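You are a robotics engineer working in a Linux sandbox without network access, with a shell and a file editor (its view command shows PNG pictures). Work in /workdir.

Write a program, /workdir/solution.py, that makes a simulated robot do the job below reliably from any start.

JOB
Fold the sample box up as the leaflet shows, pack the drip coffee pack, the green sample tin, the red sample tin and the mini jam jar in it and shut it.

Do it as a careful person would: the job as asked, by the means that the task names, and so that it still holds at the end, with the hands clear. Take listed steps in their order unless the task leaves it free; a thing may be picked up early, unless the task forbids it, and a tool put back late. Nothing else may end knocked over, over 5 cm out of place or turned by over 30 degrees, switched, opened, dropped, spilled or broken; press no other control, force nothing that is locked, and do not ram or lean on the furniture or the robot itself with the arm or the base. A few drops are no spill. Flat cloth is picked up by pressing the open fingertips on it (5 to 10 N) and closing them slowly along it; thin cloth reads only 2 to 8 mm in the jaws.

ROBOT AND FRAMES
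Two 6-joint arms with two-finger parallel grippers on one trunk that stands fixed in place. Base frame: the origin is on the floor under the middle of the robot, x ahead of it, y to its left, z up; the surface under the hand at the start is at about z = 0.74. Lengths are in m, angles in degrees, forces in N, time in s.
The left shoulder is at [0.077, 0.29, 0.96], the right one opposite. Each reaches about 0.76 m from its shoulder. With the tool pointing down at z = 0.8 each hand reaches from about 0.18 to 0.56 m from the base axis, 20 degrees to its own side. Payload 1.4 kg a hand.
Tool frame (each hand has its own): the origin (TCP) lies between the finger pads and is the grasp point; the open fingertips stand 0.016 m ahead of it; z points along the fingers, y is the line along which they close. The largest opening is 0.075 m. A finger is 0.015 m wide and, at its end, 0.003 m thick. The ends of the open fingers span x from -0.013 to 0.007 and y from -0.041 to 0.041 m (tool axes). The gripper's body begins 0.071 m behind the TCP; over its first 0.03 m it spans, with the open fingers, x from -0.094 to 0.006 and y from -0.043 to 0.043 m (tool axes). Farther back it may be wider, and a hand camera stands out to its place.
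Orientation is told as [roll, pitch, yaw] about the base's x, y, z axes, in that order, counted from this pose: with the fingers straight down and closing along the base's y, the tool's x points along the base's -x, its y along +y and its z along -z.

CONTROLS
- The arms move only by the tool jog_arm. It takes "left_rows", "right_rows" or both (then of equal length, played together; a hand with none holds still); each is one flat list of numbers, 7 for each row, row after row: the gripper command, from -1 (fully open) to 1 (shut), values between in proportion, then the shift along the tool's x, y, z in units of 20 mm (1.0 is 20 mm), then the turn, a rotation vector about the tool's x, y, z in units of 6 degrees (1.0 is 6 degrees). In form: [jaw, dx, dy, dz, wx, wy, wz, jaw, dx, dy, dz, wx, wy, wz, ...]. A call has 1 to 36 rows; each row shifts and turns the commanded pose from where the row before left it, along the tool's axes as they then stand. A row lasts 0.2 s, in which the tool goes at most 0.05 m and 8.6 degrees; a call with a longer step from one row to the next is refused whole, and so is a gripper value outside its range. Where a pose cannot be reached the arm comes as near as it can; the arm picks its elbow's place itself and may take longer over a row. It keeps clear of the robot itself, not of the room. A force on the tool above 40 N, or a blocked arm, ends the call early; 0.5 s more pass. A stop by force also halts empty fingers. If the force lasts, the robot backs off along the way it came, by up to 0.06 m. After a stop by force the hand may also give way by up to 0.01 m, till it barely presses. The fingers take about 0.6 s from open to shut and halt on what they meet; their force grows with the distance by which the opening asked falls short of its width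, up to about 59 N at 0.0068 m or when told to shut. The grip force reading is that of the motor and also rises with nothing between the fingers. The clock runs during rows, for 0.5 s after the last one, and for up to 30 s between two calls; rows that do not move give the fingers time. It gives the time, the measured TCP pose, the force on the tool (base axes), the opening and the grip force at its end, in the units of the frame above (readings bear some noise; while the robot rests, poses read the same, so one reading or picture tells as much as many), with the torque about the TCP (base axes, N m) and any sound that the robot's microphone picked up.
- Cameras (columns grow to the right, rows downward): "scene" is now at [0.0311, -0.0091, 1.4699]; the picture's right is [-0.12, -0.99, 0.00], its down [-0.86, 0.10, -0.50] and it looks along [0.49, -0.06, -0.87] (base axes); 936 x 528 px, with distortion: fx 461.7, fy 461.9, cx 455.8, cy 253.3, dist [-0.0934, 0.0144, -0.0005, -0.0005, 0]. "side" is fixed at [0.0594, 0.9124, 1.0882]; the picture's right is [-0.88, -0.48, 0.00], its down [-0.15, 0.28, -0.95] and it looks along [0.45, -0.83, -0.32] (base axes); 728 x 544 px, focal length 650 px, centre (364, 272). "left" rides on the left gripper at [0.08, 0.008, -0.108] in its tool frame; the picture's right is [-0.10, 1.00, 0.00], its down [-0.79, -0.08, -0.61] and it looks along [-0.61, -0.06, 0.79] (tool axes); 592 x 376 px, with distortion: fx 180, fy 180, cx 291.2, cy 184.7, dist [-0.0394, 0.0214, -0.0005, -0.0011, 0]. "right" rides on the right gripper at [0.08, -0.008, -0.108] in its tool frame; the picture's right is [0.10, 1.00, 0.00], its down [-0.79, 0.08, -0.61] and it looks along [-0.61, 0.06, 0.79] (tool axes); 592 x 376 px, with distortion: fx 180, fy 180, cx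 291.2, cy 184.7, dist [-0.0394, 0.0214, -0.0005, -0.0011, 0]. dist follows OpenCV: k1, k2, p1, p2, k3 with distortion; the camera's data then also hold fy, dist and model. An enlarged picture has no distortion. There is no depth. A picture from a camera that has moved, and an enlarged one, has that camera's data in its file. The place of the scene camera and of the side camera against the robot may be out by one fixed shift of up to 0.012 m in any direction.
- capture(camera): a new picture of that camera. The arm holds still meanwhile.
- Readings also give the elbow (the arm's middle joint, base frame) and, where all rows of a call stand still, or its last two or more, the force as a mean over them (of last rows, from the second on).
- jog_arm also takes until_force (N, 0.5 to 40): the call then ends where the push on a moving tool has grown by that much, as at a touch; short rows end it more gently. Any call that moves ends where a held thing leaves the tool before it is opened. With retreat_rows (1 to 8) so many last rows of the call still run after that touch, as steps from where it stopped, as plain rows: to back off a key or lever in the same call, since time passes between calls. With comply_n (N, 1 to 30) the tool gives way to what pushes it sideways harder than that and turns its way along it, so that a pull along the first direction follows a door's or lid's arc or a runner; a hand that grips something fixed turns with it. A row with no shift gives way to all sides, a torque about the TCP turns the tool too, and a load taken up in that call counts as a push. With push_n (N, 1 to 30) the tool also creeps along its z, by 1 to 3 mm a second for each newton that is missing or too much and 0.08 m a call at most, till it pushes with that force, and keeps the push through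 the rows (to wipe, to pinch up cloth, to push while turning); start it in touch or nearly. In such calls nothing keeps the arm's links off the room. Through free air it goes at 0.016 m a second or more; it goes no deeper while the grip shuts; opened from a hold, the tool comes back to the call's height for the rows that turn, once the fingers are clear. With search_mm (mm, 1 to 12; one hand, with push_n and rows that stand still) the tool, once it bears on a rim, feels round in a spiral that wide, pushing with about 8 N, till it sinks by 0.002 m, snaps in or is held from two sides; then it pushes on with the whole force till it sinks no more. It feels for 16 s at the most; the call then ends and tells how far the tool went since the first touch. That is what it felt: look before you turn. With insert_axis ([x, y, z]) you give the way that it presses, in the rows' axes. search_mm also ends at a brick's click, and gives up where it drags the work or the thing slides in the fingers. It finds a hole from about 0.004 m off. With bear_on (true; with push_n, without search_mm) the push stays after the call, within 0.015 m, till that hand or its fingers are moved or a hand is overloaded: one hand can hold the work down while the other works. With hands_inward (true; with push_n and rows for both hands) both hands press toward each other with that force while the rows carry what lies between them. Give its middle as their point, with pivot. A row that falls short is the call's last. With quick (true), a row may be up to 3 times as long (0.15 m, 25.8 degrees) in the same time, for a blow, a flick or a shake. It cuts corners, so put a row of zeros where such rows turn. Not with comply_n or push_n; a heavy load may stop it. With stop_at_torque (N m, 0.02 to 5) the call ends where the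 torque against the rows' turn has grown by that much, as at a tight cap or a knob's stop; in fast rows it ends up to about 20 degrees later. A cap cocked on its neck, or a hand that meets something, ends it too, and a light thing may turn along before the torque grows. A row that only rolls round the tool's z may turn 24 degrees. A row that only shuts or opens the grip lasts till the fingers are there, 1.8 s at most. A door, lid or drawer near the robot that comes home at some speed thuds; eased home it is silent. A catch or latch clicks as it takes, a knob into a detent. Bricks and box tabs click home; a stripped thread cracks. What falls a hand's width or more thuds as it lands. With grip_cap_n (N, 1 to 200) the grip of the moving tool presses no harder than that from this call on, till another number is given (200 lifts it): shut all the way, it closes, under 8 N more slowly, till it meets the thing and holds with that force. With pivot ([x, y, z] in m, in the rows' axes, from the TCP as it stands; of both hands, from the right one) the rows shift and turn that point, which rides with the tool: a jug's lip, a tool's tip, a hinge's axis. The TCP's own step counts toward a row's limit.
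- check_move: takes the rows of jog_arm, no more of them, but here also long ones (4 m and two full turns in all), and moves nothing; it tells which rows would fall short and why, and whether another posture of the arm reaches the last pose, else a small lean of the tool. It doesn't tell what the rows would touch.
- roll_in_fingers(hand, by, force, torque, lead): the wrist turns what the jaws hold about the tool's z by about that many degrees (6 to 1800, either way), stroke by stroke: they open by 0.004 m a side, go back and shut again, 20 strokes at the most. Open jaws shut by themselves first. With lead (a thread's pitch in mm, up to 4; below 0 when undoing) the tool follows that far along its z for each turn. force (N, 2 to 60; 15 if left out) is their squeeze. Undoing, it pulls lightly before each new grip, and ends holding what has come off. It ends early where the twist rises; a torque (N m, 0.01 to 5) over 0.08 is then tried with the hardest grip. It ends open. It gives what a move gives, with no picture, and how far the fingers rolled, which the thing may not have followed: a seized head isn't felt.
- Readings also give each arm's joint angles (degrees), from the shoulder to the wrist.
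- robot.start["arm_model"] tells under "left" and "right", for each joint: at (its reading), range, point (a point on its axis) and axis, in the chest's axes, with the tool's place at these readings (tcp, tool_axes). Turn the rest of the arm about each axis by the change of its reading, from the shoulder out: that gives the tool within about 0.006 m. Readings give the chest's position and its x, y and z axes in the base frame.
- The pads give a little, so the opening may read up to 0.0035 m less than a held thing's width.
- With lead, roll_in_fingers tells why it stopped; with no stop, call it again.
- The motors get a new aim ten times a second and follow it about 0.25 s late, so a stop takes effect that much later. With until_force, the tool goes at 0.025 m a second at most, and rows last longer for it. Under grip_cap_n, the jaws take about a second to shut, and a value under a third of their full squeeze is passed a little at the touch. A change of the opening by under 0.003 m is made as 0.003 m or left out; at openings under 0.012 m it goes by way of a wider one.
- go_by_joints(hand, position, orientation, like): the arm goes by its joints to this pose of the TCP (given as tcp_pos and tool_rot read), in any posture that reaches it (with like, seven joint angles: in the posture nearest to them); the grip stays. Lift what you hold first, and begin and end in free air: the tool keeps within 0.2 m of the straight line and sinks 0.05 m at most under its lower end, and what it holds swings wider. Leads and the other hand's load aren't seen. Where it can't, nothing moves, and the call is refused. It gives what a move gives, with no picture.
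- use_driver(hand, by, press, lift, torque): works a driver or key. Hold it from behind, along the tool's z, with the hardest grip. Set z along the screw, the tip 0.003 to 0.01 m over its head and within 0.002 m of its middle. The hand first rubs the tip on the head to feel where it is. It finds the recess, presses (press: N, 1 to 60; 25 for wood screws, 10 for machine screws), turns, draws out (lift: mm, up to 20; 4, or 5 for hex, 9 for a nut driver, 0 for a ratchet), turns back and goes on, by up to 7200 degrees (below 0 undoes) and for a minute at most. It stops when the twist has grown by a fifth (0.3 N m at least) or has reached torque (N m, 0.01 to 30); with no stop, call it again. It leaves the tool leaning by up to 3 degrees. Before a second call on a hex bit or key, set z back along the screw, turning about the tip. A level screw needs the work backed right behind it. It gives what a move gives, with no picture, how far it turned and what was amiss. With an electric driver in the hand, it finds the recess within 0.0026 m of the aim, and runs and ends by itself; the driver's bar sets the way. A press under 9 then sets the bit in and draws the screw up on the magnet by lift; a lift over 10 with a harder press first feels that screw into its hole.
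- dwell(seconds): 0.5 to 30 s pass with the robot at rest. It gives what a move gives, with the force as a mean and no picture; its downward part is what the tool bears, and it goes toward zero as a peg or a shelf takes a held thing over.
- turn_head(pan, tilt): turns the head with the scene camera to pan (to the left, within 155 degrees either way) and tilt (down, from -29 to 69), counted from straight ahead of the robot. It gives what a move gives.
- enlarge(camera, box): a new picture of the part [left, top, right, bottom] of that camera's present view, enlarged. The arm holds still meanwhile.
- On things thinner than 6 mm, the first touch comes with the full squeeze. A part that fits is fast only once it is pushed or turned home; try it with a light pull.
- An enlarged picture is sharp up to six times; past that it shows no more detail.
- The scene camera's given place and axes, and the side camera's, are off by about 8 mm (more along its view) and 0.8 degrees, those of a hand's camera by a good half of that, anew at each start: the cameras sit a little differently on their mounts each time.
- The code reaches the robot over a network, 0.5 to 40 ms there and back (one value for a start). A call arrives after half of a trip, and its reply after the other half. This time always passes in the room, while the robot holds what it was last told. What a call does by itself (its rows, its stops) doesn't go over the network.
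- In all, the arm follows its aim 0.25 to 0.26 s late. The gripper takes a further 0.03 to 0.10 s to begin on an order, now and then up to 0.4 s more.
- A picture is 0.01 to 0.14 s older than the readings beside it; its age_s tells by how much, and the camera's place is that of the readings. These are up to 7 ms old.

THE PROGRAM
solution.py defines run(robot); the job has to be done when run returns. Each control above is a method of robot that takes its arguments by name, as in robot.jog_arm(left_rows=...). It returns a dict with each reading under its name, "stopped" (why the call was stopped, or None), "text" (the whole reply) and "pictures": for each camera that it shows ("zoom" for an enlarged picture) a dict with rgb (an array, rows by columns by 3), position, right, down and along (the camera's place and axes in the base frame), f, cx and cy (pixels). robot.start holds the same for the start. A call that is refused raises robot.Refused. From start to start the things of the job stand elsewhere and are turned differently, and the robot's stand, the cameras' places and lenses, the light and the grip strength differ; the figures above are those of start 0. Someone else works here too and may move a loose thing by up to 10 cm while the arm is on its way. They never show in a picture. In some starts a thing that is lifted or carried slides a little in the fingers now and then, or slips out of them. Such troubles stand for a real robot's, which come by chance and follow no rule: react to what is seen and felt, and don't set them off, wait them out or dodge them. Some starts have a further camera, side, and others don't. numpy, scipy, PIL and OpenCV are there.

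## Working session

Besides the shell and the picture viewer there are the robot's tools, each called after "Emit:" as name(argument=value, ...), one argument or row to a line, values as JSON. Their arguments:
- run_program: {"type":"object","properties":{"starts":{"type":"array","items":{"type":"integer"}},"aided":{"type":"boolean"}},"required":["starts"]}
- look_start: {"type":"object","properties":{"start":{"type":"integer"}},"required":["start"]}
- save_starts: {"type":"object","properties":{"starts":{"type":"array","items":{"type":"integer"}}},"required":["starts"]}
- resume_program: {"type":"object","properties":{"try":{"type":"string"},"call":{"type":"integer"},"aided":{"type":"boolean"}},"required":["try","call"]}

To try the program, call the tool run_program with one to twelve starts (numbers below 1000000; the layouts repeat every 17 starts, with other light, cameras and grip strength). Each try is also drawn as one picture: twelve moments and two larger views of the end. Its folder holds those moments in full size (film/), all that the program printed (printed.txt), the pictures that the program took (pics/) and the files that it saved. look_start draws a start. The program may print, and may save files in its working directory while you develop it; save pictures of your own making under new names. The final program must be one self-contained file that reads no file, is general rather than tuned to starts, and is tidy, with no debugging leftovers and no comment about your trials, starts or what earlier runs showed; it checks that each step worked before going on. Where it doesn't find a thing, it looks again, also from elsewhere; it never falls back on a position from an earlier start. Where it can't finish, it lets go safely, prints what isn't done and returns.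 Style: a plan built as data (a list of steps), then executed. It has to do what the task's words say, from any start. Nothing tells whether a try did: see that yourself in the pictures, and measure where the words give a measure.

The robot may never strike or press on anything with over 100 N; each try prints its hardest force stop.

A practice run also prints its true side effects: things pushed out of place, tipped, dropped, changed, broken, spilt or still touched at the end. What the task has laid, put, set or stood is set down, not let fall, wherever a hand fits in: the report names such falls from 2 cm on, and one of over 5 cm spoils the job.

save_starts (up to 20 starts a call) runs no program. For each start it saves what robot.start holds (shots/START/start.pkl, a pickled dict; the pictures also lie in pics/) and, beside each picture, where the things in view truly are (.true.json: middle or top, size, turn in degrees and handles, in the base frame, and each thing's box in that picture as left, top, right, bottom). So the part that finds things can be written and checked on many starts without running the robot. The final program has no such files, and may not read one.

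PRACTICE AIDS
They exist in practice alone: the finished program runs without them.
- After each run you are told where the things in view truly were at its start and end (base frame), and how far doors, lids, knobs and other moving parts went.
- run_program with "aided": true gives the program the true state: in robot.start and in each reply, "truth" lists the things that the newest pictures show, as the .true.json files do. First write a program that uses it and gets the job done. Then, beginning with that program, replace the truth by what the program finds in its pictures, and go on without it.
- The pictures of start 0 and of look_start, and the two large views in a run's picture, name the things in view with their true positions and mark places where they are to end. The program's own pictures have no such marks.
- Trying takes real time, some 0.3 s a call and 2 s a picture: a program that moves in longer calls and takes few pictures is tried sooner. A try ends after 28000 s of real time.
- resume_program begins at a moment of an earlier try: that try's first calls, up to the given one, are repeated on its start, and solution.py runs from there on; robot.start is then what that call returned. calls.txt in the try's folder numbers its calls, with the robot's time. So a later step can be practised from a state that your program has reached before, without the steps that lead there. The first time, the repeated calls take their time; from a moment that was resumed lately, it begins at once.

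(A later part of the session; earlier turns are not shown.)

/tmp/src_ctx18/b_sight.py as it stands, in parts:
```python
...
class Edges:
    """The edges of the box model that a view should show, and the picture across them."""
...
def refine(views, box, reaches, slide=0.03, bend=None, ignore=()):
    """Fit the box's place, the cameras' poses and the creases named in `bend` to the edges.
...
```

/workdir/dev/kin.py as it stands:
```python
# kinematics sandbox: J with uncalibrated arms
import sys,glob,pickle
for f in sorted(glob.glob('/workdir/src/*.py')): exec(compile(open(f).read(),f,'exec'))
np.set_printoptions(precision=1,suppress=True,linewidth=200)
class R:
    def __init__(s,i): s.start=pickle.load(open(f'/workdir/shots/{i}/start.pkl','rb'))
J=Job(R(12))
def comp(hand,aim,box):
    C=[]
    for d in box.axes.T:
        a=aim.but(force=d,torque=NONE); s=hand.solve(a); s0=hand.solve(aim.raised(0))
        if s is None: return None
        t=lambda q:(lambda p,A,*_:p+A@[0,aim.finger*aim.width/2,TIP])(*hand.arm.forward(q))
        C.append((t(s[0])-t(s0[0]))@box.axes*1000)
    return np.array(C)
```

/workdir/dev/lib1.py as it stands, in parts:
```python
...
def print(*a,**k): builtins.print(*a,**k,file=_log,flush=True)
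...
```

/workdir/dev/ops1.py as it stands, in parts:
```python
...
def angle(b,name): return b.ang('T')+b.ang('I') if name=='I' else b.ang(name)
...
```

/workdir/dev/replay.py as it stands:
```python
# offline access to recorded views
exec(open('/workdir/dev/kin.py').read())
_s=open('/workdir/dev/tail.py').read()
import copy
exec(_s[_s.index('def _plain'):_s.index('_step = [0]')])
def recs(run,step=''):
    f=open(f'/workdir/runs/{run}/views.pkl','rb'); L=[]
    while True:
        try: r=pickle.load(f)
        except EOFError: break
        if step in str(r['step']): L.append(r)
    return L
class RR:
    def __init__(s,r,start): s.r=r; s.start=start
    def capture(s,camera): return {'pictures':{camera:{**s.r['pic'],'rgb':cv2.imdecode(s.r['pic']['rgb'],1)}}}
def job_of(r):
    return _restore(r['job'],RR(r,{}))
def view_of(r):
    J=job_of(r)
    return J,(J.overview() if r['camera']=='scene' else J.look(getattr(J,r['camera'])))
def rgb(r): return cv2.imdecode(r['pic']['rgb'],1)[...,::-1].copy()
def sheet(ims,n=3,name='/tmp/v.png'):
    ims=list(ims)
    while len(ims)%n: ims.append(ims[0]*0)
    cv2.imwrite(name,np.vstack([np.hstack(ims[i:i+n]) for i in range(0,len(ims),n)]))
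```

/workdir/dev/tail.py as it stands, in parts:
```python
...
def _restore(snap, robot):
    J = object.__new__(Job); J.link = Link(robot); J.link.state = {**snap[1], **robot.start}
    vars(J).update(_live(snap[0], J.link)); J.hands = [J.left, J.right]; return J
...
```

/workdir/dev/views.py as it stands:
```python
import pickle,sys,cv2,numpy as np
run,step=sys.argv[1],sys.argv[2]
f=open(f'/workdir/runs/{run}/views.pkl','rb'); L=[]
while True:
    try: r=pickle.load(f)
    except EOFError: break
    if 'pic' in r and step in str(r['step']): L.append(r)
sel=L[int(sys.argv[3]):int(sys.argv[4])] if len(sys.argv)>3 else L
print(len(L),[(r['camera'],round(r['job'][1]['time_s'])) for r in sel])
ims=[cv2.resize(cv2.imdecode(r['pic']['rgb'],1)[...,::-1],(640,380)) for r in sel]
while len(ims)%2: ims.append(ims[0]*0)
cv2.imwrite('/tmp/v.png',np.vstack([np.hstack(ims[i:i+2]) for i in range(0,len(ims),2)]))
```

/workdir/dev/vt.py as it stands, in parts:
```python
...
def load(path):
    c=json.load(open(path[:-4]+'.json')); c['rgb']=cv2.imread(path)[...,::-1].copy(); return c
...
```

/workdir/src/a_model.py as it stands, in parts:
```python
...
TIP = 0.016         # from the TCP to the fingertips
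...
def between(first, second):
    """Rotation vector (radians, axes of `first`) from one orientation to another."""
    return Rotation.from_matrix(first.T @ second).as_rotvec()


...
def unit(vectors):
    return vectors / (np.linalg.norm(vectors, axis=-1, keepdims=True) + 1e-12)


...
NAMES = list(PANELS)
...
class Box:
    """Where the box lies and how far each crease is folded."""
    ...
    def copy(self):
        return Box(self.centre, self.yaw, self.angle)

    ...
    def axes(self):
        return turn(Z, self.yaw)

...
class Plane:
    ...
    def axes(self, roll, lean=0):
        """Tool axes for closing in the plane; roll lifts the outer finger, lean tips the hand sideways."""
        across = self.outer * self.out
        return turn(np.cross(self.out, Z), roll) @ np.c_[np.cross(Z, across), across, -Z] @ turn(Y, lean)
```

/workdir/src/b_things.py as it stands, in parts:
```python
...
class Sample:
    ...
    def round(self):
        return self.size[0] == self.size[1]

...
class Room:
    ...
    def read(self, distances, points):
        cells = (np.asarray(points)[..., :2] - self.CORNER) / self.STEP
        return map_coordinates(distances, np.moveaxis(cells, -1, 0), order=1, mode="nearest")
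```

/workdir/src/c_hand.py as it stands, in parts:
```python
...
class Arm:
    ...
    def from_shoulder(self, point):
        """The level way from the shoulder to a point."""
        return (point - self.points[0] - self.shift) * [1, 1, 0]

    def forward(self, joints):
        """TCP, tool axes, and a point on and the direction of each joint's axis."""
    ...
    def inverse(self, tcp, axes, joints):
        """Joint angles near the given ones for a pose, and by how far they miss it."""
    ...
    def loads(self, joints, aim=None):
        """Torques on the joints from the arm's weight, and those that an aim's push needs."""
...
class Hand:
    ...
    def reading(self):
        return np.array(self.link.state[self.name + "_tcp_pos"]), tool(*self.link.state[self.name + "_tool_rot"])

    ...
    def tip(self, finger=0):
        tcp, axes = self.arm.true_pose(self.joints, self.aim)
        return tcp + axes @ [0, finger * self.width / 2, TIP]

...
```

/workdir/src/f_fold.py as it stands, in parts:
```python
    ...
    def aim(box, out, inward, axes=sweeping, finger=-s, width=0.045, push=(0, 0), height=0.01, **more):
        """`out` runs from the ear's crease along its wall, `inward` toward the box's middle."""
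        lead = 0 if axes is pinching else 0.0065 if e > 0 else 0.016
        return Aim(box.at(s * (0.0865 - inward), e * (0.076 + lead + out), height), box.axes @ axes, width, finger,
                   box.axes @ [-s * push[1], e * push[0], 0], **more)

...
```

View /tmp/v.png

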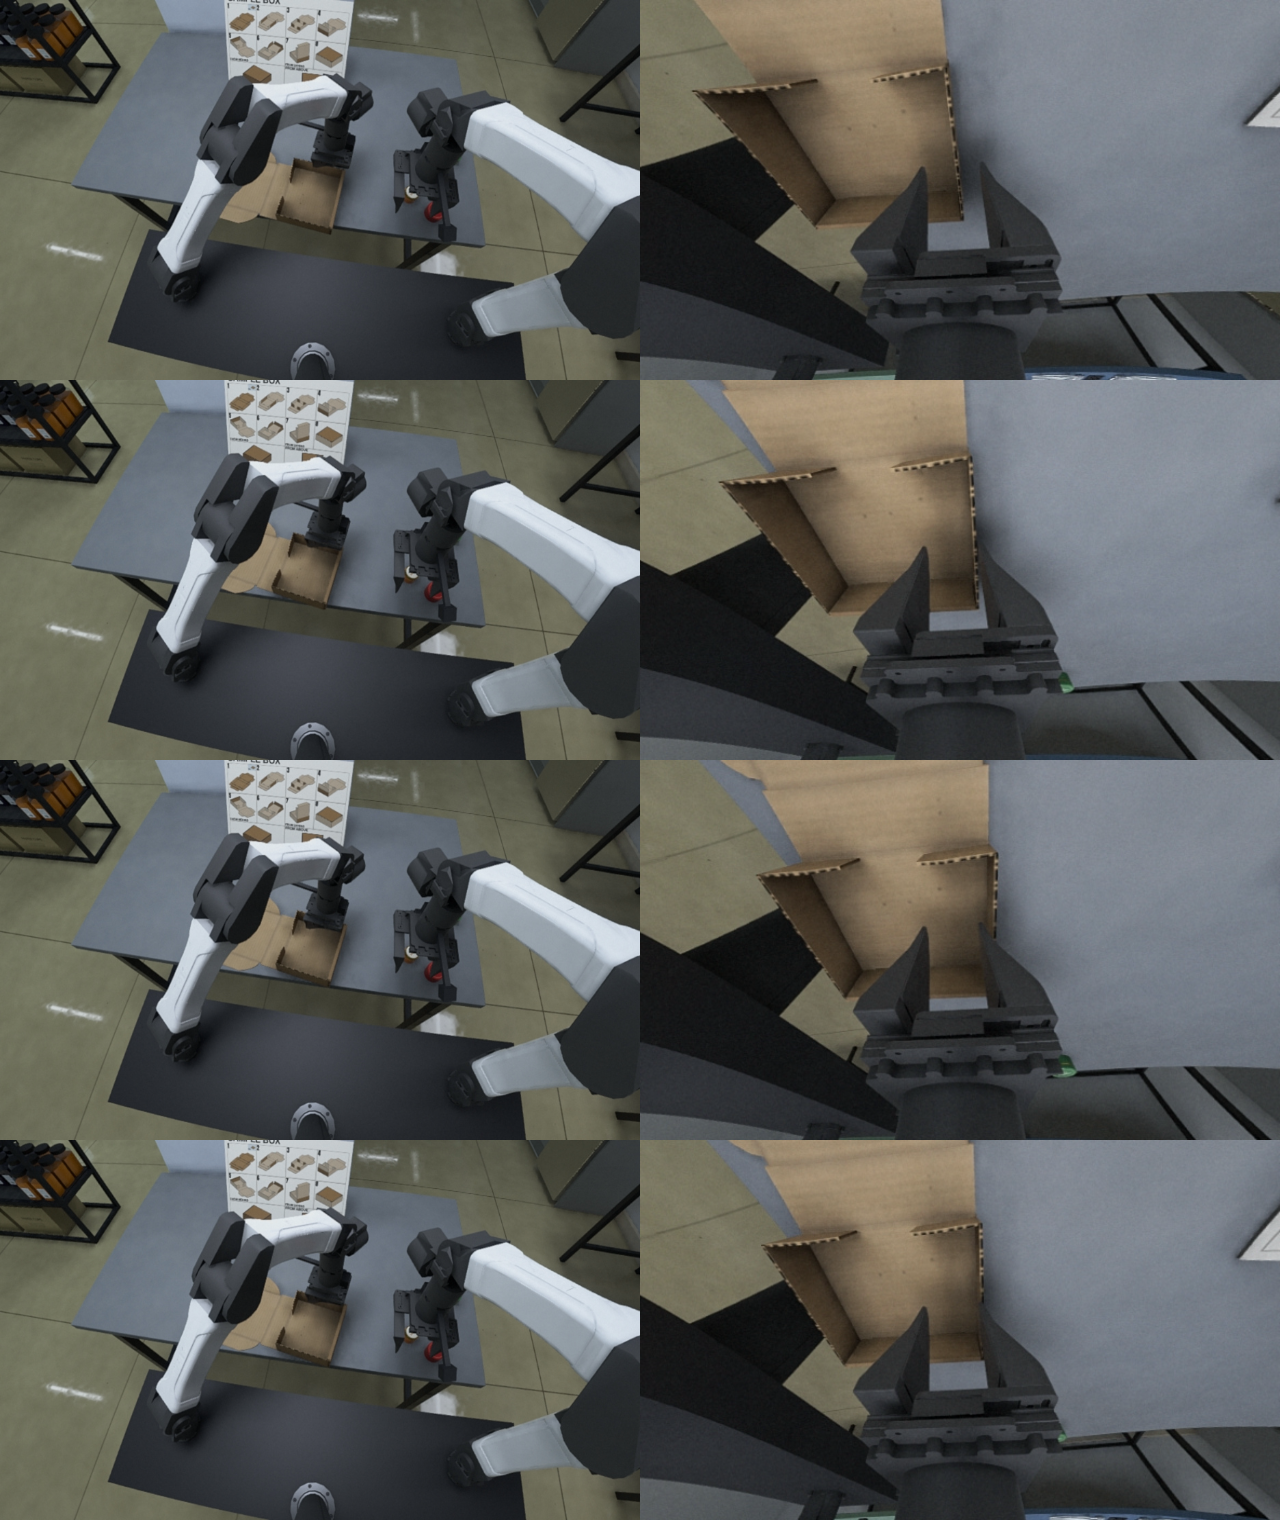

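```bash
cd /workdir; python3 dev/views.py 155_start87 "right wing" 14 20; cat > /tmp/k2.py <<'P'
exec(open('/workdir/dev/replay.py').read())
np.set_printoptions(precision=1, suppress=True, linewidth=200)
R=[r for r in recs('155_start87','right wing') if r.get('camera')=='left']
for r in R[3:12]:
    J=job_of(r); h=J.left
    print(round(J.link.state['time_s']), 'tip',h.tip()*1000,'aim',h.aim.tip*1000,'joints',h.joints,'box',J.box.centre[:2]*1000,'true',np.array(r['truth']['sample box']['centre'][:2])*1000,'station',J.station.centre[:2]*1000, h.arm.loads(h.joints)[0])
P
python3 /tmp/k2.py; grep -n "" runs/155_start87/calls.txt | sed -n '770,800p' | cut -c1-200
```

```text
38 [('scene', 998), ('left', 998), ('scene', 1011), ('left', 1011), ('scene', 1013), ('left', 1013)]
972 tip [492.2 247.8 811.8] aim [494.5 249.8 816.5] joints [ 12.2  51.2  67.6  70.5  90.8 -92.2] box [371.9  64.1] true [349.  61.] station [376.9  63.7] [ 0.  11.7  4.9 -0.1 -0.1 -0. ]
976 tip [443.8  46.6 819. ] aim [444.6  48.8 819.5] joints [ 36.4  62.6  44.5  81.3  90.5 -64.4] box [356.8  59.3] true [349.  61.] station [376.9  63.7] [ 0.  12.7  5.1 -0.1 -0.1 -0. ]
987 tip [459.4  51.5 825.6] aim [453.6  53.7 819.5] joints [ 35.1  62.4  43.3  81.   90.6 -69.3] box [376.9  63.7] true [363.  72.] station [376.9  63.7] [ 0.  12.8  5.1 -0.1 -0.1 -0. ]
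997 tip [457.   52.4 827.1] aim [453.6  53.7 819.5] joints [ 35.2  61.4  44.9  80.4  90.7 -69.1] box [376.9  63.7] true [372.  62.] station [376.9  63.7] [ 0.  12.7  5.1 -0.1 -0.1 -0. ]
998 tip [444.1  61.6 831.2] aim [443.3  59.8 839.5] joints [ 35.2  59.3  48.1  81.7  90.7 -69.1] box [376.9  63.7] true [372.  62.] station [376.9  63.7] [ 0.  12.5  5.1 -0.2 -0.1 -0. ]
1011 tip [457.2  51.9 823. ] aim [453.6  53.7 819.5] joints [ 35.2  62.2  44.3  80.5  90.6 -69.1] box [376.9  63.7] true [315.  91.] station [376.9  63.7] [ 0.  12.8  5.1 -0.1 -0.1 -0. ]
1013 tip [405.6  72.4 841.8] aim [406.4  69.9 839.5] joints [ 36.9  46.4  69.1  72.7  90.6 -68.7] box [319.8  88.1] true [315.  91.] station [376.9  63.7] [ 0.  11.2  5.  -0.1 -0.1 -0. ]
1026 tip [453.6  54.9 818.3] aim [453.6  53.7 819.5] joints [ 35.2  62.7  44.5  81.1  90.7 -69.2] box [376.9  63.7] true [365.  75.] station [376.9  63.7] [ 0.  12.8  5.1 -0.1 -0.1 -0. ]
1027 tip [440.8  63.9 830.9] aim [443.3  59.8 839.5] joints [ 35.2  58.5  49.7  81.3  90.7 -69.1] box [376.9  63.7] true [365.  75.] station [376.9  63.7] [ 0.  12.4  5.  -0.2 -0.1 -0. ]
770:770 974.2 s go_by_joints
771:771 976.5 s jog_arm
772:772 976.6 s capture
773:773 976.6 s capture
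774:774 978.0 s jog_arm
775:775 982.1 s jog_arm
776:776 983.2 s jog_arm
777:777 984.1 s jog_arm
778:778 986.0 s jog_arm
779:779 986.9 s jog_arm
780:780 987.0 s capture
781:781 987.0 s capture
782:782 988.2 s jog_arm
783:783 992.8 s jog_arm
784:784 993.9 s jog_arm
785:785 995.8 s jog_arm
786:786 996.7 s jog_arm
787:787 996.7 s capture
788:788 996.8 s capture
789:789 998.3 s jog_arm
790:790 998.3 s capture
791:791 998.3 s capture
792:792 999.8 s jog_arm
793:793 1004.1 s jog_arm
794:794 1005.2 s jog_arm
795:795 1006.1 s jog_arm
796:796 1007.0 s jog_arm
797:797 1007.9 s jog_arm
798:798 1009.9 s jog_arm
799:799 1010.8 s jog_arm
800:800 1010.8 s capture
```

View /tmp/v.png

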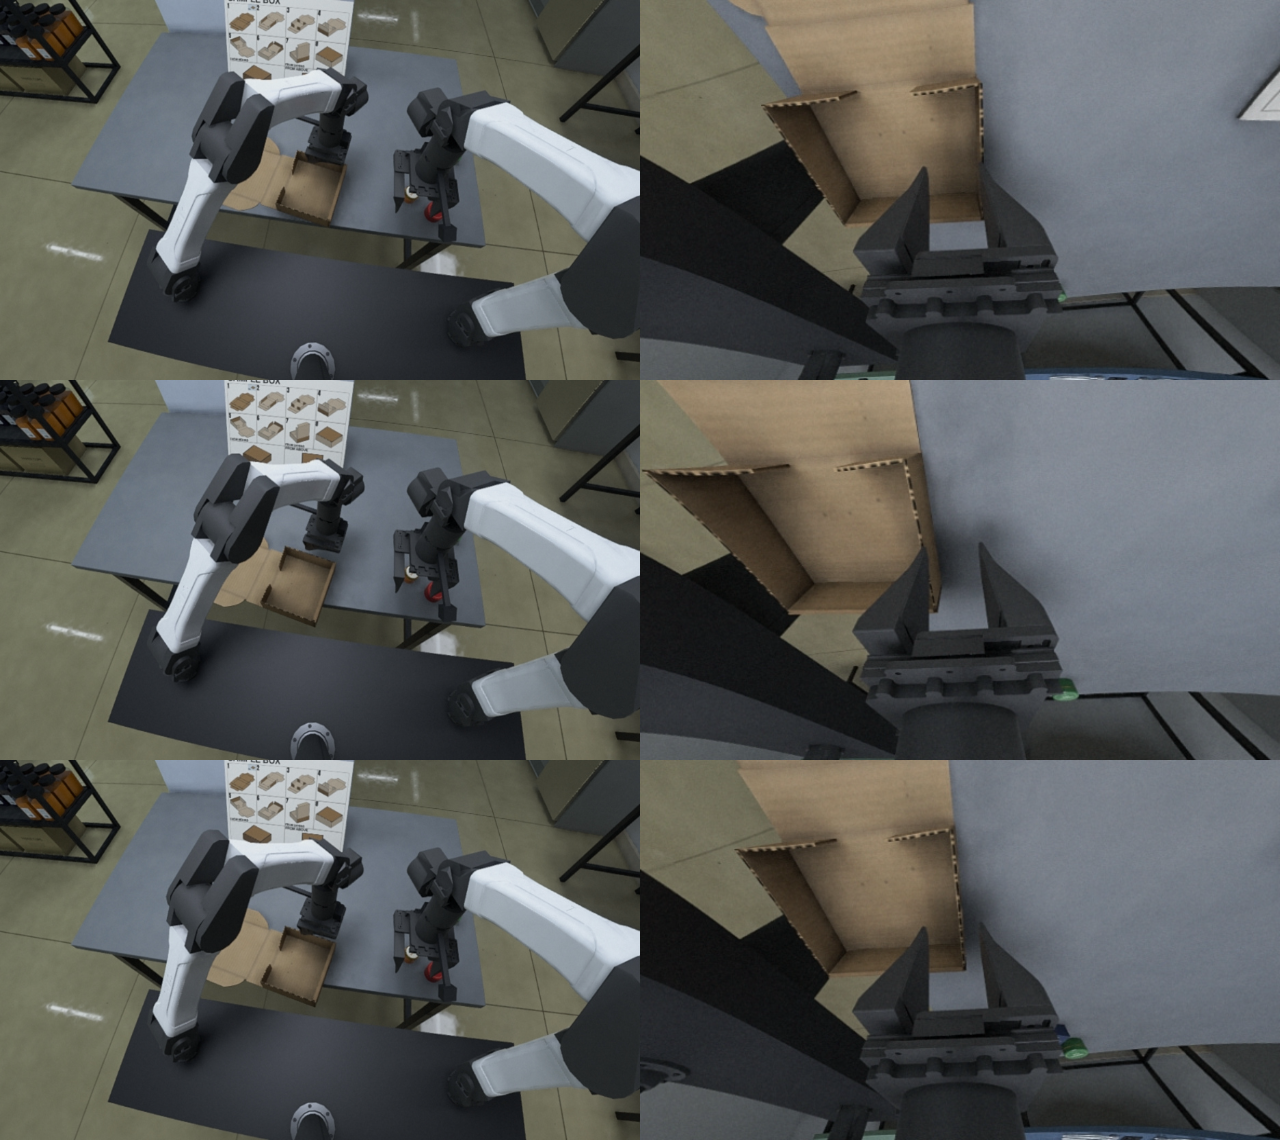

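```bash
cd /workdir; cat > /tmp/k3.py <<'P'
exec(open('/workdir/dev/replay.py').read())
import sys
from multiprocessing import Pool
SH = {'left side': 'left wall', 'right side': 'right wall', 'lid flap': 'flap', 'left lid wing': 'left wing', 'right lid wing': 'right wing'}
def true_box(T):
    t=T['sample box']; b=Box(t['centre'],t['yaw'])
    for k in NAMES[1:]: b.angle[k]=T.get(k,{}).get('now',0.)
    return b
def work(run):
    R=[r for r in recs(run) if 'pic' in r]; out=[]
    for s,r in zip(R,R[1:]):
        if s['camera']!='scene' or r['camera']=='scene' or 'calib' in r['step'] or 'sample box' not in r['truth'] or r['step'] in('shut the lid','clear the work place'): continue
        J,vs=view_of(s); J,v=view_of(r); h=getattr(J,r['camera'])
        b=true_box(r['truth']); vs.sway=(1e-5,1e-3)
        sh,c=refine([vs],b,(14,8,4,2,2))
        if c[0]<60: continue
        e0,a0=v.eye,v.axes; v.sway=(0.01,2)
        sh,c=refine([v],b.copy(),(20,14,8,4,2,2),slide=1e-5)
        if sh[0]<0.8 or c[0]<70: continue
        q=h.joints; w=h.arm.loads(q)[0]; cmd=h.arm.inverse(*h.target,q)[0]
        out.append(dict(cam=r['camera'],step=r['step'],t=J.link.state['time_s'],q=q,w=w,lead=cmd-q,eye=v.eye,axes=v.axes,e0=e0,a0=a0,mounted=v.mounted,job=r['job']))
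    pickle.dump(out,open(f'/tmp/cam_{run}.pkl','wb')); return len(out)
runs=['151_start87','151_start70','151_start55','151_start57','151_start51','151_start60','151_start62','151_start58']
with Pool(4) as p: print(p.map(work,runs))
P
nproc; time python3 /tmp/k3.py
```

```text
2
[84, 59, 63, 69, 64, 60, 66, 56]
real	0m28.576s
user	0m54.421s
sys	0m0.641s
```

```bash
cd /workdir; cat > /tmp/k4.py <<'P'
exec(open('/workdir/dev/replay.py').read())
import matplotlib
P
python3 -c "import matplotlib; print(matplotlib.__version__)"; cat > /tmp/k4.py <<'P'
exec(open('/workdir/dev/replay.py').read())
np.set_printoptions(precision=2, suppress=True, linewidth=200)
run=sys.argv[1]
for d in pickle.load(open(f'/tmp/cam_{run}.pkl','rb')):
    if d['cam']!=sys.argv[2]: continue
    J=_restore(d['job'],RR(None,{})); h=getattr(J,d['cam'])
    tip=d['mounted'][1].T@(TIP*Z-d['mounted'][0])
    dt=(d['eye']+d['axes']@tip-d['e0']-d['a0']@tip)*1000
    dr=np.degrees(d['a0']@between(d['a0'],d['axes']))
    _,_,pts,sp=h.arm.forward(h.joints+h.arm.offsets)
    rad=unit(h.arm.from_shoulder(h.tip())); tan=np.cross(Z,rad)
    print(f"{d['t']:.0f} {d['step'][:18]:18s} rad {dt@rad:5.1f} tan {dt@tan:5.1f} z {dt[2]:5.1f} rot",sp[3:]@dr,'w',d['w'][3:],'lead',d['lead'][[0,3,4,5]].round(1))
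P
python3 /tmp/k4.py 151_start87 left | tail -52
```

```text
277 fold the right wal rad  -3.9 tan  -1.4 z  -1.1 rot [-0.32  0.12 -0.07] w [-0.1   0.08  0.01] lead [ 0.3 -0.2  0.   0.4]
290 fold the right wal rad  -5.8 tan   0.2 z  -3.1 rot [0.13 0.08 0.19] w [-0.16  0.08  0.01] lead [0.2 0.7 0.2 0.2]
305 fold the right wal rad  -5.2 tan  -0.5 z  -2.2 rot [-0.06  0.13 -0.03] w [-0.16  0.09  0.01] lead [0.1 0.8 0.3 0. ]
317 fold the right wal rad  -5.2 tan   0.1 z  -2.3 rot [0.11 0.11 0.08] w [-0.15  0.08  0.01] lead [-0.   0.9  0.1 -0.1]
332 fold the right wal rad  -5.8 tan  -0.4 z  -2.1 rot [ 0.02 -0.02 -0.03] w [-0.16  0.08  0.01] lead [0.1 0.2 0.1 0.1]
345 fold the right wal rad  -5.7 tan  -0.4 z  -2.1 rot [0.03 0.1  0.03] w [-0.17  0.08  0.01] lead [0.1 0.2 0.1 0. ]
359 fold the right wal rad  -4.8 tan   0.4 z  -2.1 rot [ 0.04 -0.03 -0.05] w [-0.16  0.09  0.01] lead [0.2 0.5 0.4 0. ]
372 fold the right wal rad  -5.0 tan   0.1 z  -2.7 rot [0.02 0.05 0.06] w [-0.16  0.08  0.01] lead [ 0.1  0.4  0.2 -0. ]
386 fold the right wal rad  -4.9 tan   0.0 z  -2.9 rot [0.2  0.2  0.22] w [-0.16  0.08  0.01] lead [0.1 0.7 0.3 0.1]
415 fold the right wal rad  -3.6 tan   3.4 z  -2.6 rot [ 0.16 -0.14  0.34] w [-0.13  0.08  0.01] lead [ 0.1 -0.5  0.1  0.3]
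418 set the box straig rad  -2.8 tan   3.8 z  -0.3 rot [0.03 0.18 0.53] w [-0.04 -0.1  -0.01] lead [ 0.1 -0.   0.  -0. ]
430 set the box straig rad  -8.0 tan   0.2 z  -3.6 rot [0.04 0.19 0.24] w [-0.14 -0.11 -0.01] lead [-0.1  0.6 -0.3  0.1]
433 fold the left wall rad   0.9 tan   1.3 z   1.0 rot [0.37 0.58 0.41] w [ 0.06  0.06 -0.01] lead [ 0.1 -0.2 -0.1  0.3]
446 fold the left wall rad   0.7 tan   0.4 z   1.4 rot [0.17 0.4  0.12] w [ 0.07  0.07 -0.01] lead [0.3 0.1 0.4 0. ]
460 fold the left wall rad  -0.2 tan   1.9 z   2.0 rot [0.25 0.3  0.15] w [ 0.07  0.07 -0.01] lead [0.1 0.  0.3 0.3]
481 fold the left wall rad   1.4 tan   1.4 z   0.5 rot [-0.    0.38  0.04] w [ 0.07  0.07 -0.01] lead [0.2 0.7 0.3 0.3]
491 fold the back ears rad  -5.7 tan  -0.1 z  -3.6 rot [-0.36 -0.09 -0.01] w [-0.3   0.09  0.03] lead [-0.2  0.4  0.1  0.1]
513 fold the back ears rad  -5.6 tan   0.0 z  -2.0 rot [-0.46 -0.18  0.03] w [-0.3   0.09  0.03] lead [ 0.2 -0.   0.2  0.4]
516 fold the back ears rad   3.2 tan  -0.8 z   2.1 rot [ 0.48  0.26 -0.15] w [0.07 0.1  0.01] lead [-0.2 -0.1 -0.2 -0.1]
537 fold the back ears rad   3.5 tan   0.0 z   3.9 rot [0.58 0.37 0.12] w [0.08 0.1  0.  ] lead [ 0.1 -0.5  0.2  0.3]
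543 fold the front ear rad   1.7 tan   0.1 z  -0.6 rot [-0.11  0.42  0.39] w [ 0.35  0.06 -0.01] lead [-0.1 -0.2 -0.1 -0. ]
593 crease the wall to rad  -2.2 tan  -1.4 z  -3.4 rot [ 0.39  0.1  -0.35] w [ 0.12 -0.03  0.01] lead [-0.1 -0.5  0.2  0.1]
608 crease the wall to rad  -2.8 tan  -1.8 z  -3.2 rot [ 0.59  0.02 -0.58] w [ 0.1  -0.03  0.01] lead [-0.2  0.1  0.3 -0.4]
634 crease the wall to rad  -2.2 tan  -1.7 z  -2.7 rot [ 0.28  0.03 -0.36] w [ 0.1  -0.03  0.01] lead [ 0.   0.6  0.3 -0.1]
637 close the front wa rad   0.1 tan  -1.0 z  -0.7 rot [-0.29  0.27  0.  ] w [ 0.36  0.06 -0.01] lead [-0.  -0.2 -0.  -0. ]
822 set the box for pa rad  -3.5 tan  -0.8 z  -3.8 rot [ 0.62 -0.07 -0.26] w [-0.09 -0.1  -0.01] lead [-0.  -0.2  0.1  0.2]
853 check the back ear rad   0.2 tan  -2.0 z   0.6 rot [-0.32  1.31 -0.01] w [-0.12  0.09  0.02] lead [-0.1  0.3 -0.1  0. ]
856 fold the flap up   rad  -0.3 tan   0.4 z  -0.2 rot [-0.18 -0.2  -0.05] w [ 0.14 -0.01 -0.  ] lead [-0.1 -0.3 -0.4 -0.4]
869 fold the flap up   rad  -0.8 tan  -0.6 z  -1.0 rot [ 0.07 -0.18 -0.07] w [ 0.12 -0.01 -0.  ] lead [-0.2  0.1 -0.4 -0.3]
889 fold the flap up   rad  -0.8 tan  -0.9 z  -0.8 rot [0.05 0.06 0.09] w [ 0.12 -0.01 -0.  ] lead [ 0.1  0.4 -0.3  0.4]
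910 fold the flap up   rad  -0.9 tan  -0.1 z  -1.2 rot [-0.13 -0.07  0.18] w [ 0.15 -0.01 -0.  ] lead [ 0.1  0.2 -0.3  0.3]
930 fold the flap up   rad  -1.7 tan  -0.5 z  -1.1 rot [-0.23 -0.04  0.14] w [ 0.11 -0.01 -0.  ] lead [-0.4  0.1 -0.4 -0.4]
934 fold the right win rad  -4.0 tan  -0.6 z  -2.6 rot [0.18 0.51 0.15] w [-0.08 -0.11 -0.01] lead [ 0.1 -0.3  0.2 -0.1]
946 fold the right win rad  -4.9 tan  -1.5 z  -2.6 rot [ 0.26  0.75 -0.  ] w [-0.1  -0.11 -0.02] lead [ 0.1  0.9 -0.1  0.1]
959 fold the right win rad  -4.9 tan  -0.9 z  -3.5 rot [0.39 0.63 0.14] w [-0.11 -0.11 -0.02] lead [-0.1  0.2 -0.1 -0. ]
971 fold the right win rad  -5.1 tan  -1.0 z  -2.8 rot [0.29 0.5  0.08] w [-0.11 -0.11 -0.02] lead [-0.3 -0.2 -0.  -0.3]
987 fold the right win rad  -5.8 tan  -1.2 z  -3.8 rot [0.19 0.45 0.11] w [-0.1  -0.11 -0.02] lead [-0.3  0.5 -0.  -0. ]
989 fold the right win rad  -2.0 tan   0.2 z  -4.0 rot [0.5  0.49 0.2 ] w [-0.1  -0.11 -0.01] lead [-0.3  0.   0.1  0.1]
1031 fold the right win rad  -4.7 tan   0.7 z  -4.6 rot [0.42 0.15 0.25] w [-0.08 -0.11 -0.01] lead [0.1 0.1 0.1 0.2]
1045 fold the right win rad  -6.4 tan  -2.0 z  -3.8 rot [0.21 0.59 0.14] w [-0.1  -0.11 -0.02] lead [-0.2  0.4 -0.1 -0. ]
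1048 fold the right win rad  -2.6 tan  -1.3 z  -3.4 rot [0.31 0.22 0.1 ] w [-0.11 -0.11 -0.02] lead [-0.1  0.  -0.1  0.3]
1090 fold the right win rad  -5.3 tan   0.7 z  -4.0 rot [0.43 0.54 0.26] w [-0.08 -0.11 -0.01] lead [ 0.1 -0.5  0.2 -0.1]
1109 fold the right win rad  -7.1 tan  -0.5 z  -6.3 rot [0.54 0.1  0.06] w [-0.11 -0.11 -0.02] lead [ 0.1  0.7 -0.   0.2]
1129 fold the right win rad  -4.0 tan  -1.5 z  -4.5 rot [0.71 0.19 0.12] w [-0.09 -0.11 -0.01] lead [-0.3  0.7 -0.1 -0.2]
1132 fold the left wing rad   2.2 tan  -0.9 z   0.5 rot [0.12 0.56 0.07] w [-0.1   0.07 -0.01] lead [-0.  -0.  -0.2 -0.1]
1174 fold the left wing rad -11.9 tan   0.2 z  -5.5 rot [2.49 0.15 0.6 ] w [-0.16  0.07 -0.01] lead [ 0.1 -0.1 -0.1 -0.2]
1176 fold the left wing rad   2.8 tan   0.0 z   0.5 rot [ 0.27 -0.02 -0.01] w [-0.15  0.07 -0.01] lead [ 0.1  0.2 -0.1  0. ]
1188 fold the left wing rad   1.1 tan   0.5 z   0.5 rot [0.12 0.18 0.54] w [-0.13  0.07 -0.01] lead [ 0.1  1.1 -0.1  0.2]
1208 fold the left wing rad   4.1 tan   1.5 z   0.3 rot [ 0.11 -0.25 -0.48] w [-0.14  0.07 -0.01] lead [-0.   0.1 -0.1  0.1]
1252 fold the left wing rad -10.4 tan  -1.4 z  -7.6 rot [1.48 0.06 0.54] w [-0.18  0.07 -0.02] lead [ 0.1 -0.3  0.1  0.1]
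1254 fold the left wing rad   3.1 tan   0.4 z  -0.2 rot [ 0.18 -0.02  0.22] w [-0.16  0.07 -0.01] lead [-0.   0.1  0.1  0.1]
1274 fold the left wing rad   3.1 tan  -0.1 z   0.4 rot [ 0.52  0.08 -0.02] w [-0.12  0.07 -0.01] lead [ 0.1  0.8 -0.4 -0.1]Traceback (most recent call last):
  File "<string>", line 1, in <module>
    import matplotlib; print(matplotlib.__version__)
    ^^^^^^^^^^^^^^^^^
ModuleNotFoundError: No module named 'matplotlib'
```

```bash
cd /workdir; cat > /tmp/k5.py <<'P'
exec(open('/tmp/k3.py').read().split('def work')[0])
np.set_printoptions(precision=1, suppress=True, linewidth=200)
R=[r for r in recs(sys.argv[1]) if 'pic' in r]
for s,r in zip(R,R[1:]):
    if s['camera']!='scene' or r['camera']!='left' or not float(sys.argv[2])<r['job'][1]['time_s']<float(sys.argv[3]): continue
    J,vs=view_of(s); J,v=view_of(r); h=J.left
    b=true_box(r['truth']); vs.sway=(1e-5,1e-3); t0=b.centre.copy()
    sh0,c0=refine([vs],b,(14,8,4,2,2))
    e0,a0=v.eye,v.axes; v.sway=(0.02,3)
    sh,c=refine([v],b.copy(),(30,20,14,8,4,2,2),slide=1e-5)
    tip=v.mounted[1].T@(TIP*Z-v.mounted[0])
    dt=(v.eye+v.axes@tip-e0-a0@tip)*1000; dr=np.degrees(a0@between(a0,v.axes))
    _,_,pts,sp=h.arm.forward(h.joints+h.arm.offsets); rad=unit(h.arm.from_shoulder(h.tip())); tan=np.cross(Z,rad)
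    print(f"{J.link.state['time_s']:.0f} scene {sh0[0]:.2f}/{c0[0]} {(b.centre-t0)[:2]*1000} hand {sh[0]:.2f}/{c[0]} rad {dt@rad:5.1f} tan {dt@tan:5.1f} z {dt[2]:5.1f} rot",sp[3:]@dr,'mounted',v.mounted[0]*1000,'age',r['pic'].get('age_s'),'lead',(h.arm.inverse(*h.target,h.joints)[0]-h.joints))
P
python3 /tmp/k5.py 151_start87 985 1180
```

```text
987 scene 0.77/186 [ 3.6 -3.2] hand 0.90/121 rad  -5.8 tan  -1.2 z  -4.0 rot [0.2 0.5 0.1] mounted [  80.     8.7 -108.7] age 0.043 lead [-0.3  0.2 -1.   0.5 -0.  -0. ]
989 scene 0.80/192 [ 3.6 -3.1] hand 0.95/136 rad  -1.9 tan   0.1 z  -4.1 rot [0.5 0.5 0.2] mounted [  79.3    7.  -107.7] age 0.021 lead [-0.3 -0.2  0.1  0.   0.1  0.1]
992 scene 0.63/83 [ 3.2 -3.1] hand 0.72/89 rad  -7.1 tan  -1.9 z  -5.5 rot [ 1.3  0.7 -0.4] mounted [  80.3    8.1 -107.6] age 0.042 lead [-0.2 -0.2  0.3 -0.1  0.   0.1]
1003 scene 0.85/128 [ 2.9 -3.5] hand 0.66/61 rad -28.9 tan   3.1 z -26.8 rot [ 4.5 -0.6  0.7] mounted [  79.9    7.7 -109.2] age 0.043 lead [ 0.2  1.  -0.6  1.2  0.   0.2]
1014 scene 0.84/129 [ 3.7 -3. ] hand 0.74/64 rad -27.5 tan   1.6 z -11.2 rot [2.  1.7 0.2] mounted [  79.7    7.7 -107.1] age 0.026 lead [ 0.1  1.  -2.   1.2 -0.1  0.2]
1024 scene 0.86/135 [ 3.6 -3.4] hand 0.68/67 rad -24.4 tan   1.1 z -23.2 rot [ 4.9 -0.2  0.5] mounted [  80.9    7.6 -106.8] age 0.027 lead [ 0.2  1.8 -3.   1.7  0.   0.4]
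1026 scene 0.88/141 [ 2.9 -3.4] hand 0.74/89 rad  -7.1 tan  -5.0 z  -7.6 rot [ 1.6  0.9 -1. ] mounted [  79.2    9.1 -109.5] age 0.025 lead [ 0.2  0.  -2.2  1.2  0.   0.5]
1031 scene 0.91/238 [ 3.3 -3.3] hand 0.97/141 rad  -4.7 tan   0.6 z  -4.6 rot [0.4 0.2 0.2] mounted [  79.4    8.  -108.2] age 0.045 lead [ 0.1  0.6 -0.5  0.1  0.1  0.2]
1045 scene 0.79/197 [ 3.2 -3.6] hand 0.89/120 rad  -6.4 tan  -2.1 z  -3.8 rot [0.2 0.6 0.1] mounted [  79.6    8.4 -108. ] age 0.021 lead [-0.2 -0.2 -0.6  0.4 -0.1 -0. ]
1048 scene 0.77/184 [ 3.1 -3.5] hand 0.93/133 rad  -2.6 tan  -1.3 z  -3.4 rot [0.3 0.2 0.1] mounted [  79.3    8.2 -107.7] age 0.017 lead [-0.1 -0.5  0.1  0.  -0.1  0.3]
1052 scene 0.60/80 [ 2.5 -3.4] hand 0.72/111 rad  -7.9 tan  -1.9 z  -6.1 rot [ 1.4  0.3 -0.2] mounted [  80.3    8.1 -106.9] age 0.035 lead [-0.4  0.2 -0.3  0.2 -0.1  0.1]
1063 scene 0.78/118 [ 3.4 -2.7] hand 0.67/66 rad -30.5 tan   3.6 z -26.9 rot [ 5.5 -0.5  0.7] mounted [  79.9    7.2 -106.4] age 0.038 lead [-0.   1.4 -2.3  2.6  0.   0.2]
1074 scene 0.85/129 [ 2.9 -3.5] hand 0.77/61 rad -40.0 tan   1.9 z -18.1 rot [2.7 1.8 0.3] mounted [  79.4    8.4 -109.5] age 0.049 lead [ 0.2  1.5 -1.8  1.7  0.   0.3]
1085 scene 0.85/134 [ 3.2 -3.2] hand 0.64/58 rad -32.5 tan   1.9 z -29.8 rot [ 5.8 -0.6  0.4] mounted [  79.4    8.4 -109.1] age 0.034 lead [ 0.3  1.1 -0.8  1.4 -0.1  0.3]
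1090 scene 0.91/240 [ 3.3 -3.5] hand 0.96/139 rad  -5.3 tan   0.7 z  -4.0 rot [0.4 0.5 0.3] mounted [  79.6    8.2 -108. ] age 0.047 lead [ 0.1  0.1  0.6 -0.5  0.2 -0.1]
1109 scene 0.87/241 [ 3.6 -3. ] hand 0.90/115 rad  -7.2 tan  -0.4 z  -7.5 rot [0.8 0.  0.1] mounted [  79.6    8.1 -107.8] age 0.022 lead [ 0.1 -0.6 -0.9  0.7 -0.   0.2]
1129 scene 0.87/238 [ 3.7 -3.3] hand 0.95/126 rad  -3.6 tan  -1.3 z  -7.0 rot [1.3 0.1 0.1] mounted [  79.6    8.3 -108. ] age 0.043 lead [-0.3  0.6 -1.2  0.7 -0.1 -0.2]
1132 scene 0.83/195 [ 3.9 -3.5] hand 0.87/107 rad   2.3 tan  -0.9 z   0.6 rot [0.2 0.6 0.1] mounted [  79.7    8.2 -107.5] age 0.042 lead [-0.   0.3  0.1 -0.  -0.2 -0.1]
1136 scene 0.77/127 [ 3.5 -3.4] hand 0.68/79 rad  -3.1 tan   0.2 z  -9.2 rot [ 1.9 -0.6  0.2] mounted [  82.     7.5 -106.5] age 0.039 lead [-0.1 -0.1  1.7 -0.2 -0.1 -0.1]
1147 scene 0.83/128 [ 2.8 -2.6] hand 0.64/64 rad -22.8 tan   3.0 z -18.7 rot [ 3.7 -0.5  0.9] mounted [  79.6    7.6 -106.3] age 0.031 lead [ 0.1  0.8 -2.1  1.6 -0.1  0.1]
1158 scene 0.84/124 [ 2.7 -3.7] hand 0.64/58 rad -27.6 tan   2.3 z -24.6 rot [ 5.  -0.7  0.6] mounted [  79.6    7.3 -107.6] age 0.041 lead [ 0.1  0.4 -1.4  1.3 -0.2  0.1]
1169 scene 0.85/135 [ 3.  -3.4] hand 0.65/56 rad -32.9 tan   2.8 z -29.8 rot [ 5.6 -1.1  0.3] mounted [  80.2    7.8 -109.5] age 0.035 lead [-0.   1.6 -1.4  2.   0.   0.1]
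1174 scene 0.89/194 [ 3.3 -3.7] hand 0.85/115 rad -11.9 tan   0.2 z  -5.5 rot [2.5 0.1 0.6] mounted [  79.     9.1 -107.9] age 0.021 lead [ 0.1  0.2 -0.7 -0.1 -0.1 -0.2]
1176 scene 0.90/209 [ 3.2 -3.7] hand 0.81/110 rad   2.8 tan  -0.1 z   0.5 rot [0.3 0.  0. ] mounted [  79.4    8.4 -107.9] age 0.03 lead [ 0.1  0.2 -0.6  0.2 -0.1  0. ]
```

```bash
cd /workdir; cat > /tmp/k6.py <<'P'
exec(open('/tmp/k3.py').read().split('def work')[0])
R=[r for r in recs(sys.argv[1]) if 'pic' in r]; ims=[]
for s,r in zip(R,R[1:]):
    if s['camera']!='scene' or r['camera']!='left' or round(r['job'][1]['time_s']) not in map(int,sys.argv[2:]): continue
    J,vs=view_of(s); J,v=view_of(r); h=J.left
    b=true_box(r['truth']); vs.sway=(1e-5,1e-3); t0=b.centre.copy()
    sh0,c0=refine([vs],b,(14,8,4,2,2))
    im=cv2.resize(rgb(r),None,fx=2,fy=2)
    E=Edges(v,b)
    for p,o in zip(E.pixel,E.outer): cv2.circle(im,tuple((p*2+0.5).round().astype(int)),2,(0,255,0) if o else (0,0,255),-1)
    ims.append(im[:560,:900]); print(r['truth']['sample box'])
sheet(ims,2)
P
python3 /tmp/k6.py 151_start87 992 1003 1026 1031
```

```text
{'name': 'sample box', 'centre': [0.344, 0.064, 0.742], 'size': [0.173, 0.158, 0.003], 'yaw': -6.0, 'tilt': 0, 'foot_top_z': [0.74, 0.743]}
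{'name': 'sample box', 'centre': [0.364, 0.072, 0.742], 'size': [0.173, 0.158, 0.003], 'yaw': -10.0, 'tilt': 0, 'foot_top_z': [0.74, 0.743]}
{'name': 'sample box', 'centre': [0.363, 0.067, 0.742], 'size': [0.173, 0.158, 0.003], 'yaw': -10.0, 'tilt': 0, 'foot_top_z': [0.74, 0.743]}
{'name': 'sample box', 'centre': [0.363, 0.067, 0.742], 'size': [0.173, 0.158, 0.003], 'yaw': -10.0, 'tilt': 0, 'foot_top_z': [0.74, 0.743]}
```

View /tmp/v.png

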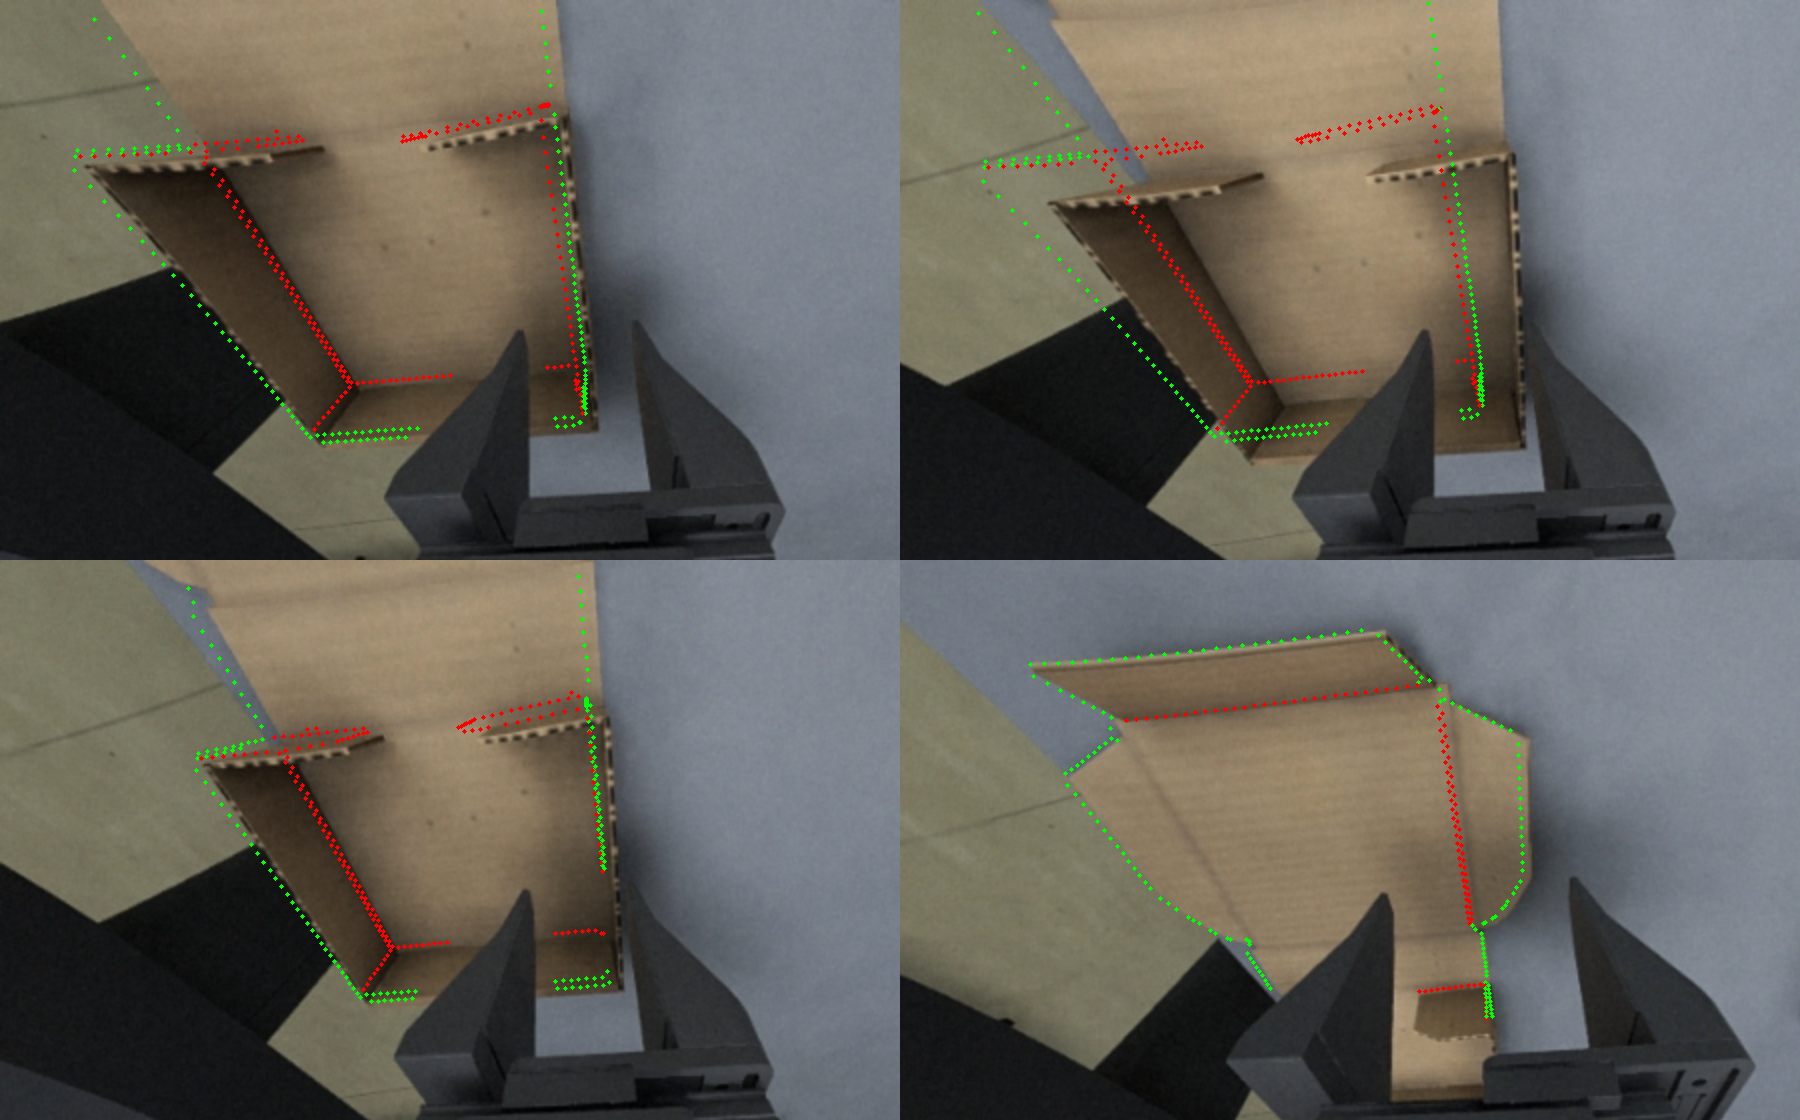

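```bash
cd /workdir; cat > /tmp/k7.py <<'P'
exec(open('/tmp/k3.py').read().split('def work')[0])
np.set_printoptions(precision=1, suppress=True, linewidth=200)
for r in recs(sys.argv[1]):
    if r.get('camera')!='left' or not float(sys.argv[2])<r['job'][1]['time_s']<float(sys.argv[3]): continue
    J=job_of(r); h=J.left; S=J.link.state
    t,a,_,_=h.arm.forward(h.joints)
    print(round(S['time_s']),S['left_joint angles'],(t-h.reading[0])*1000,np.degrees(between(a,h.reading[1])),S['left_tool_rot'],S['left_wrist_force'],S['left_ft_torque'],S['left_elbow'])
P
python3 /tmp/k7.py 151_start87 985 1035
```

```text
987 [12.1, 49.5, 0.0, 70.2, 69.0, 90.7, -91.8] [0.2 0.3 0.2] [-0. -0.  0.] [-8.7, 0.4, -104.0] [-6.0, 1.0, 0.2] [-0.04, -0.02, -0.05] [0.276, 0.2542, 1.1309]
989 [12.2, 41.9, 0.0, 78.3, 68.2, 90.6, -87.9] [-0.3 -0.   0.2] [-0.1 -0.  -0. ] [-8.3, 0.9, -100.2] [5.7, -0.2, -0.4] [0.02, 0.01, -0.03] [0.252, 0.259, 1.1567]
992 [36.7, 60.5, 0.0, 48.6, 79.3, 90.6, -63.4] [-0.1 -0.2 -0. ] [ 0.1  0.  -0. ] [-7.3, 4.3, -100.4] [-4.5, 3.3, -0.4] [0.02, 0.03, -0.03] [0.26, 0.151, 1.0901]
1003 [35.1, 62.3, 0.0, 43.6, 80.8, 90.6, -69.1] [0.1 0.1 0. ] [-0.   0.1 -0. ] [-6.0, 3.0, -104.4] [-2.6, 2.4, -0.1] [-0.01, -0.04, -0.03] [0.2669, 0.154, 1.083]
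1014 [35.2, 62.3, 0.0, 45.0, 80.8, 90.7, -69.1] [-0.2 -0.4 -0.1] [-0.  -0.  -0.1] [-7.3, 3.5, -104.5] [-2.7, 3.8, -0.5] [-0.02, -0.06, -0.03] [0.2672, 0.154, 1.0831]
1024 [35.1, 61.5, 0.0, 46.0, 80.3, 90.6, -69.3] [ 0.1  0.3 -0.1] [0. 0. 0.] [-7.1, 3.3, -104.7] [-4.6, 3.5, -0.8] [-0.03, 0.01, -0.01] [0.266, 0.1551, 1.0859]
1026 [35.2, 58.3, 0.0, 50.2, 80.8, 90.6, -69.3] [ 0.1  0.1 -0.1] [-0.1 -0.  -0. ] [-8.4, 3.8, -104.8] [-5.6, 4.1, -1.6] [-0.07, -0.05, -0.01] [0.2601, 0.1591, 1.0989]
1031 [12.0, 49.8, 0.0, 68.4, 69.9, 90.6, -91.7] [-0.2 -0.2  0.5] [ 0.  -0.1 -0.1] [-8.1, 0.3, -103.7] [0.0, -0.3, 0.4] [-0.01, 0.0, -0.06] [0.277, 0.2542, 1.1299]
```

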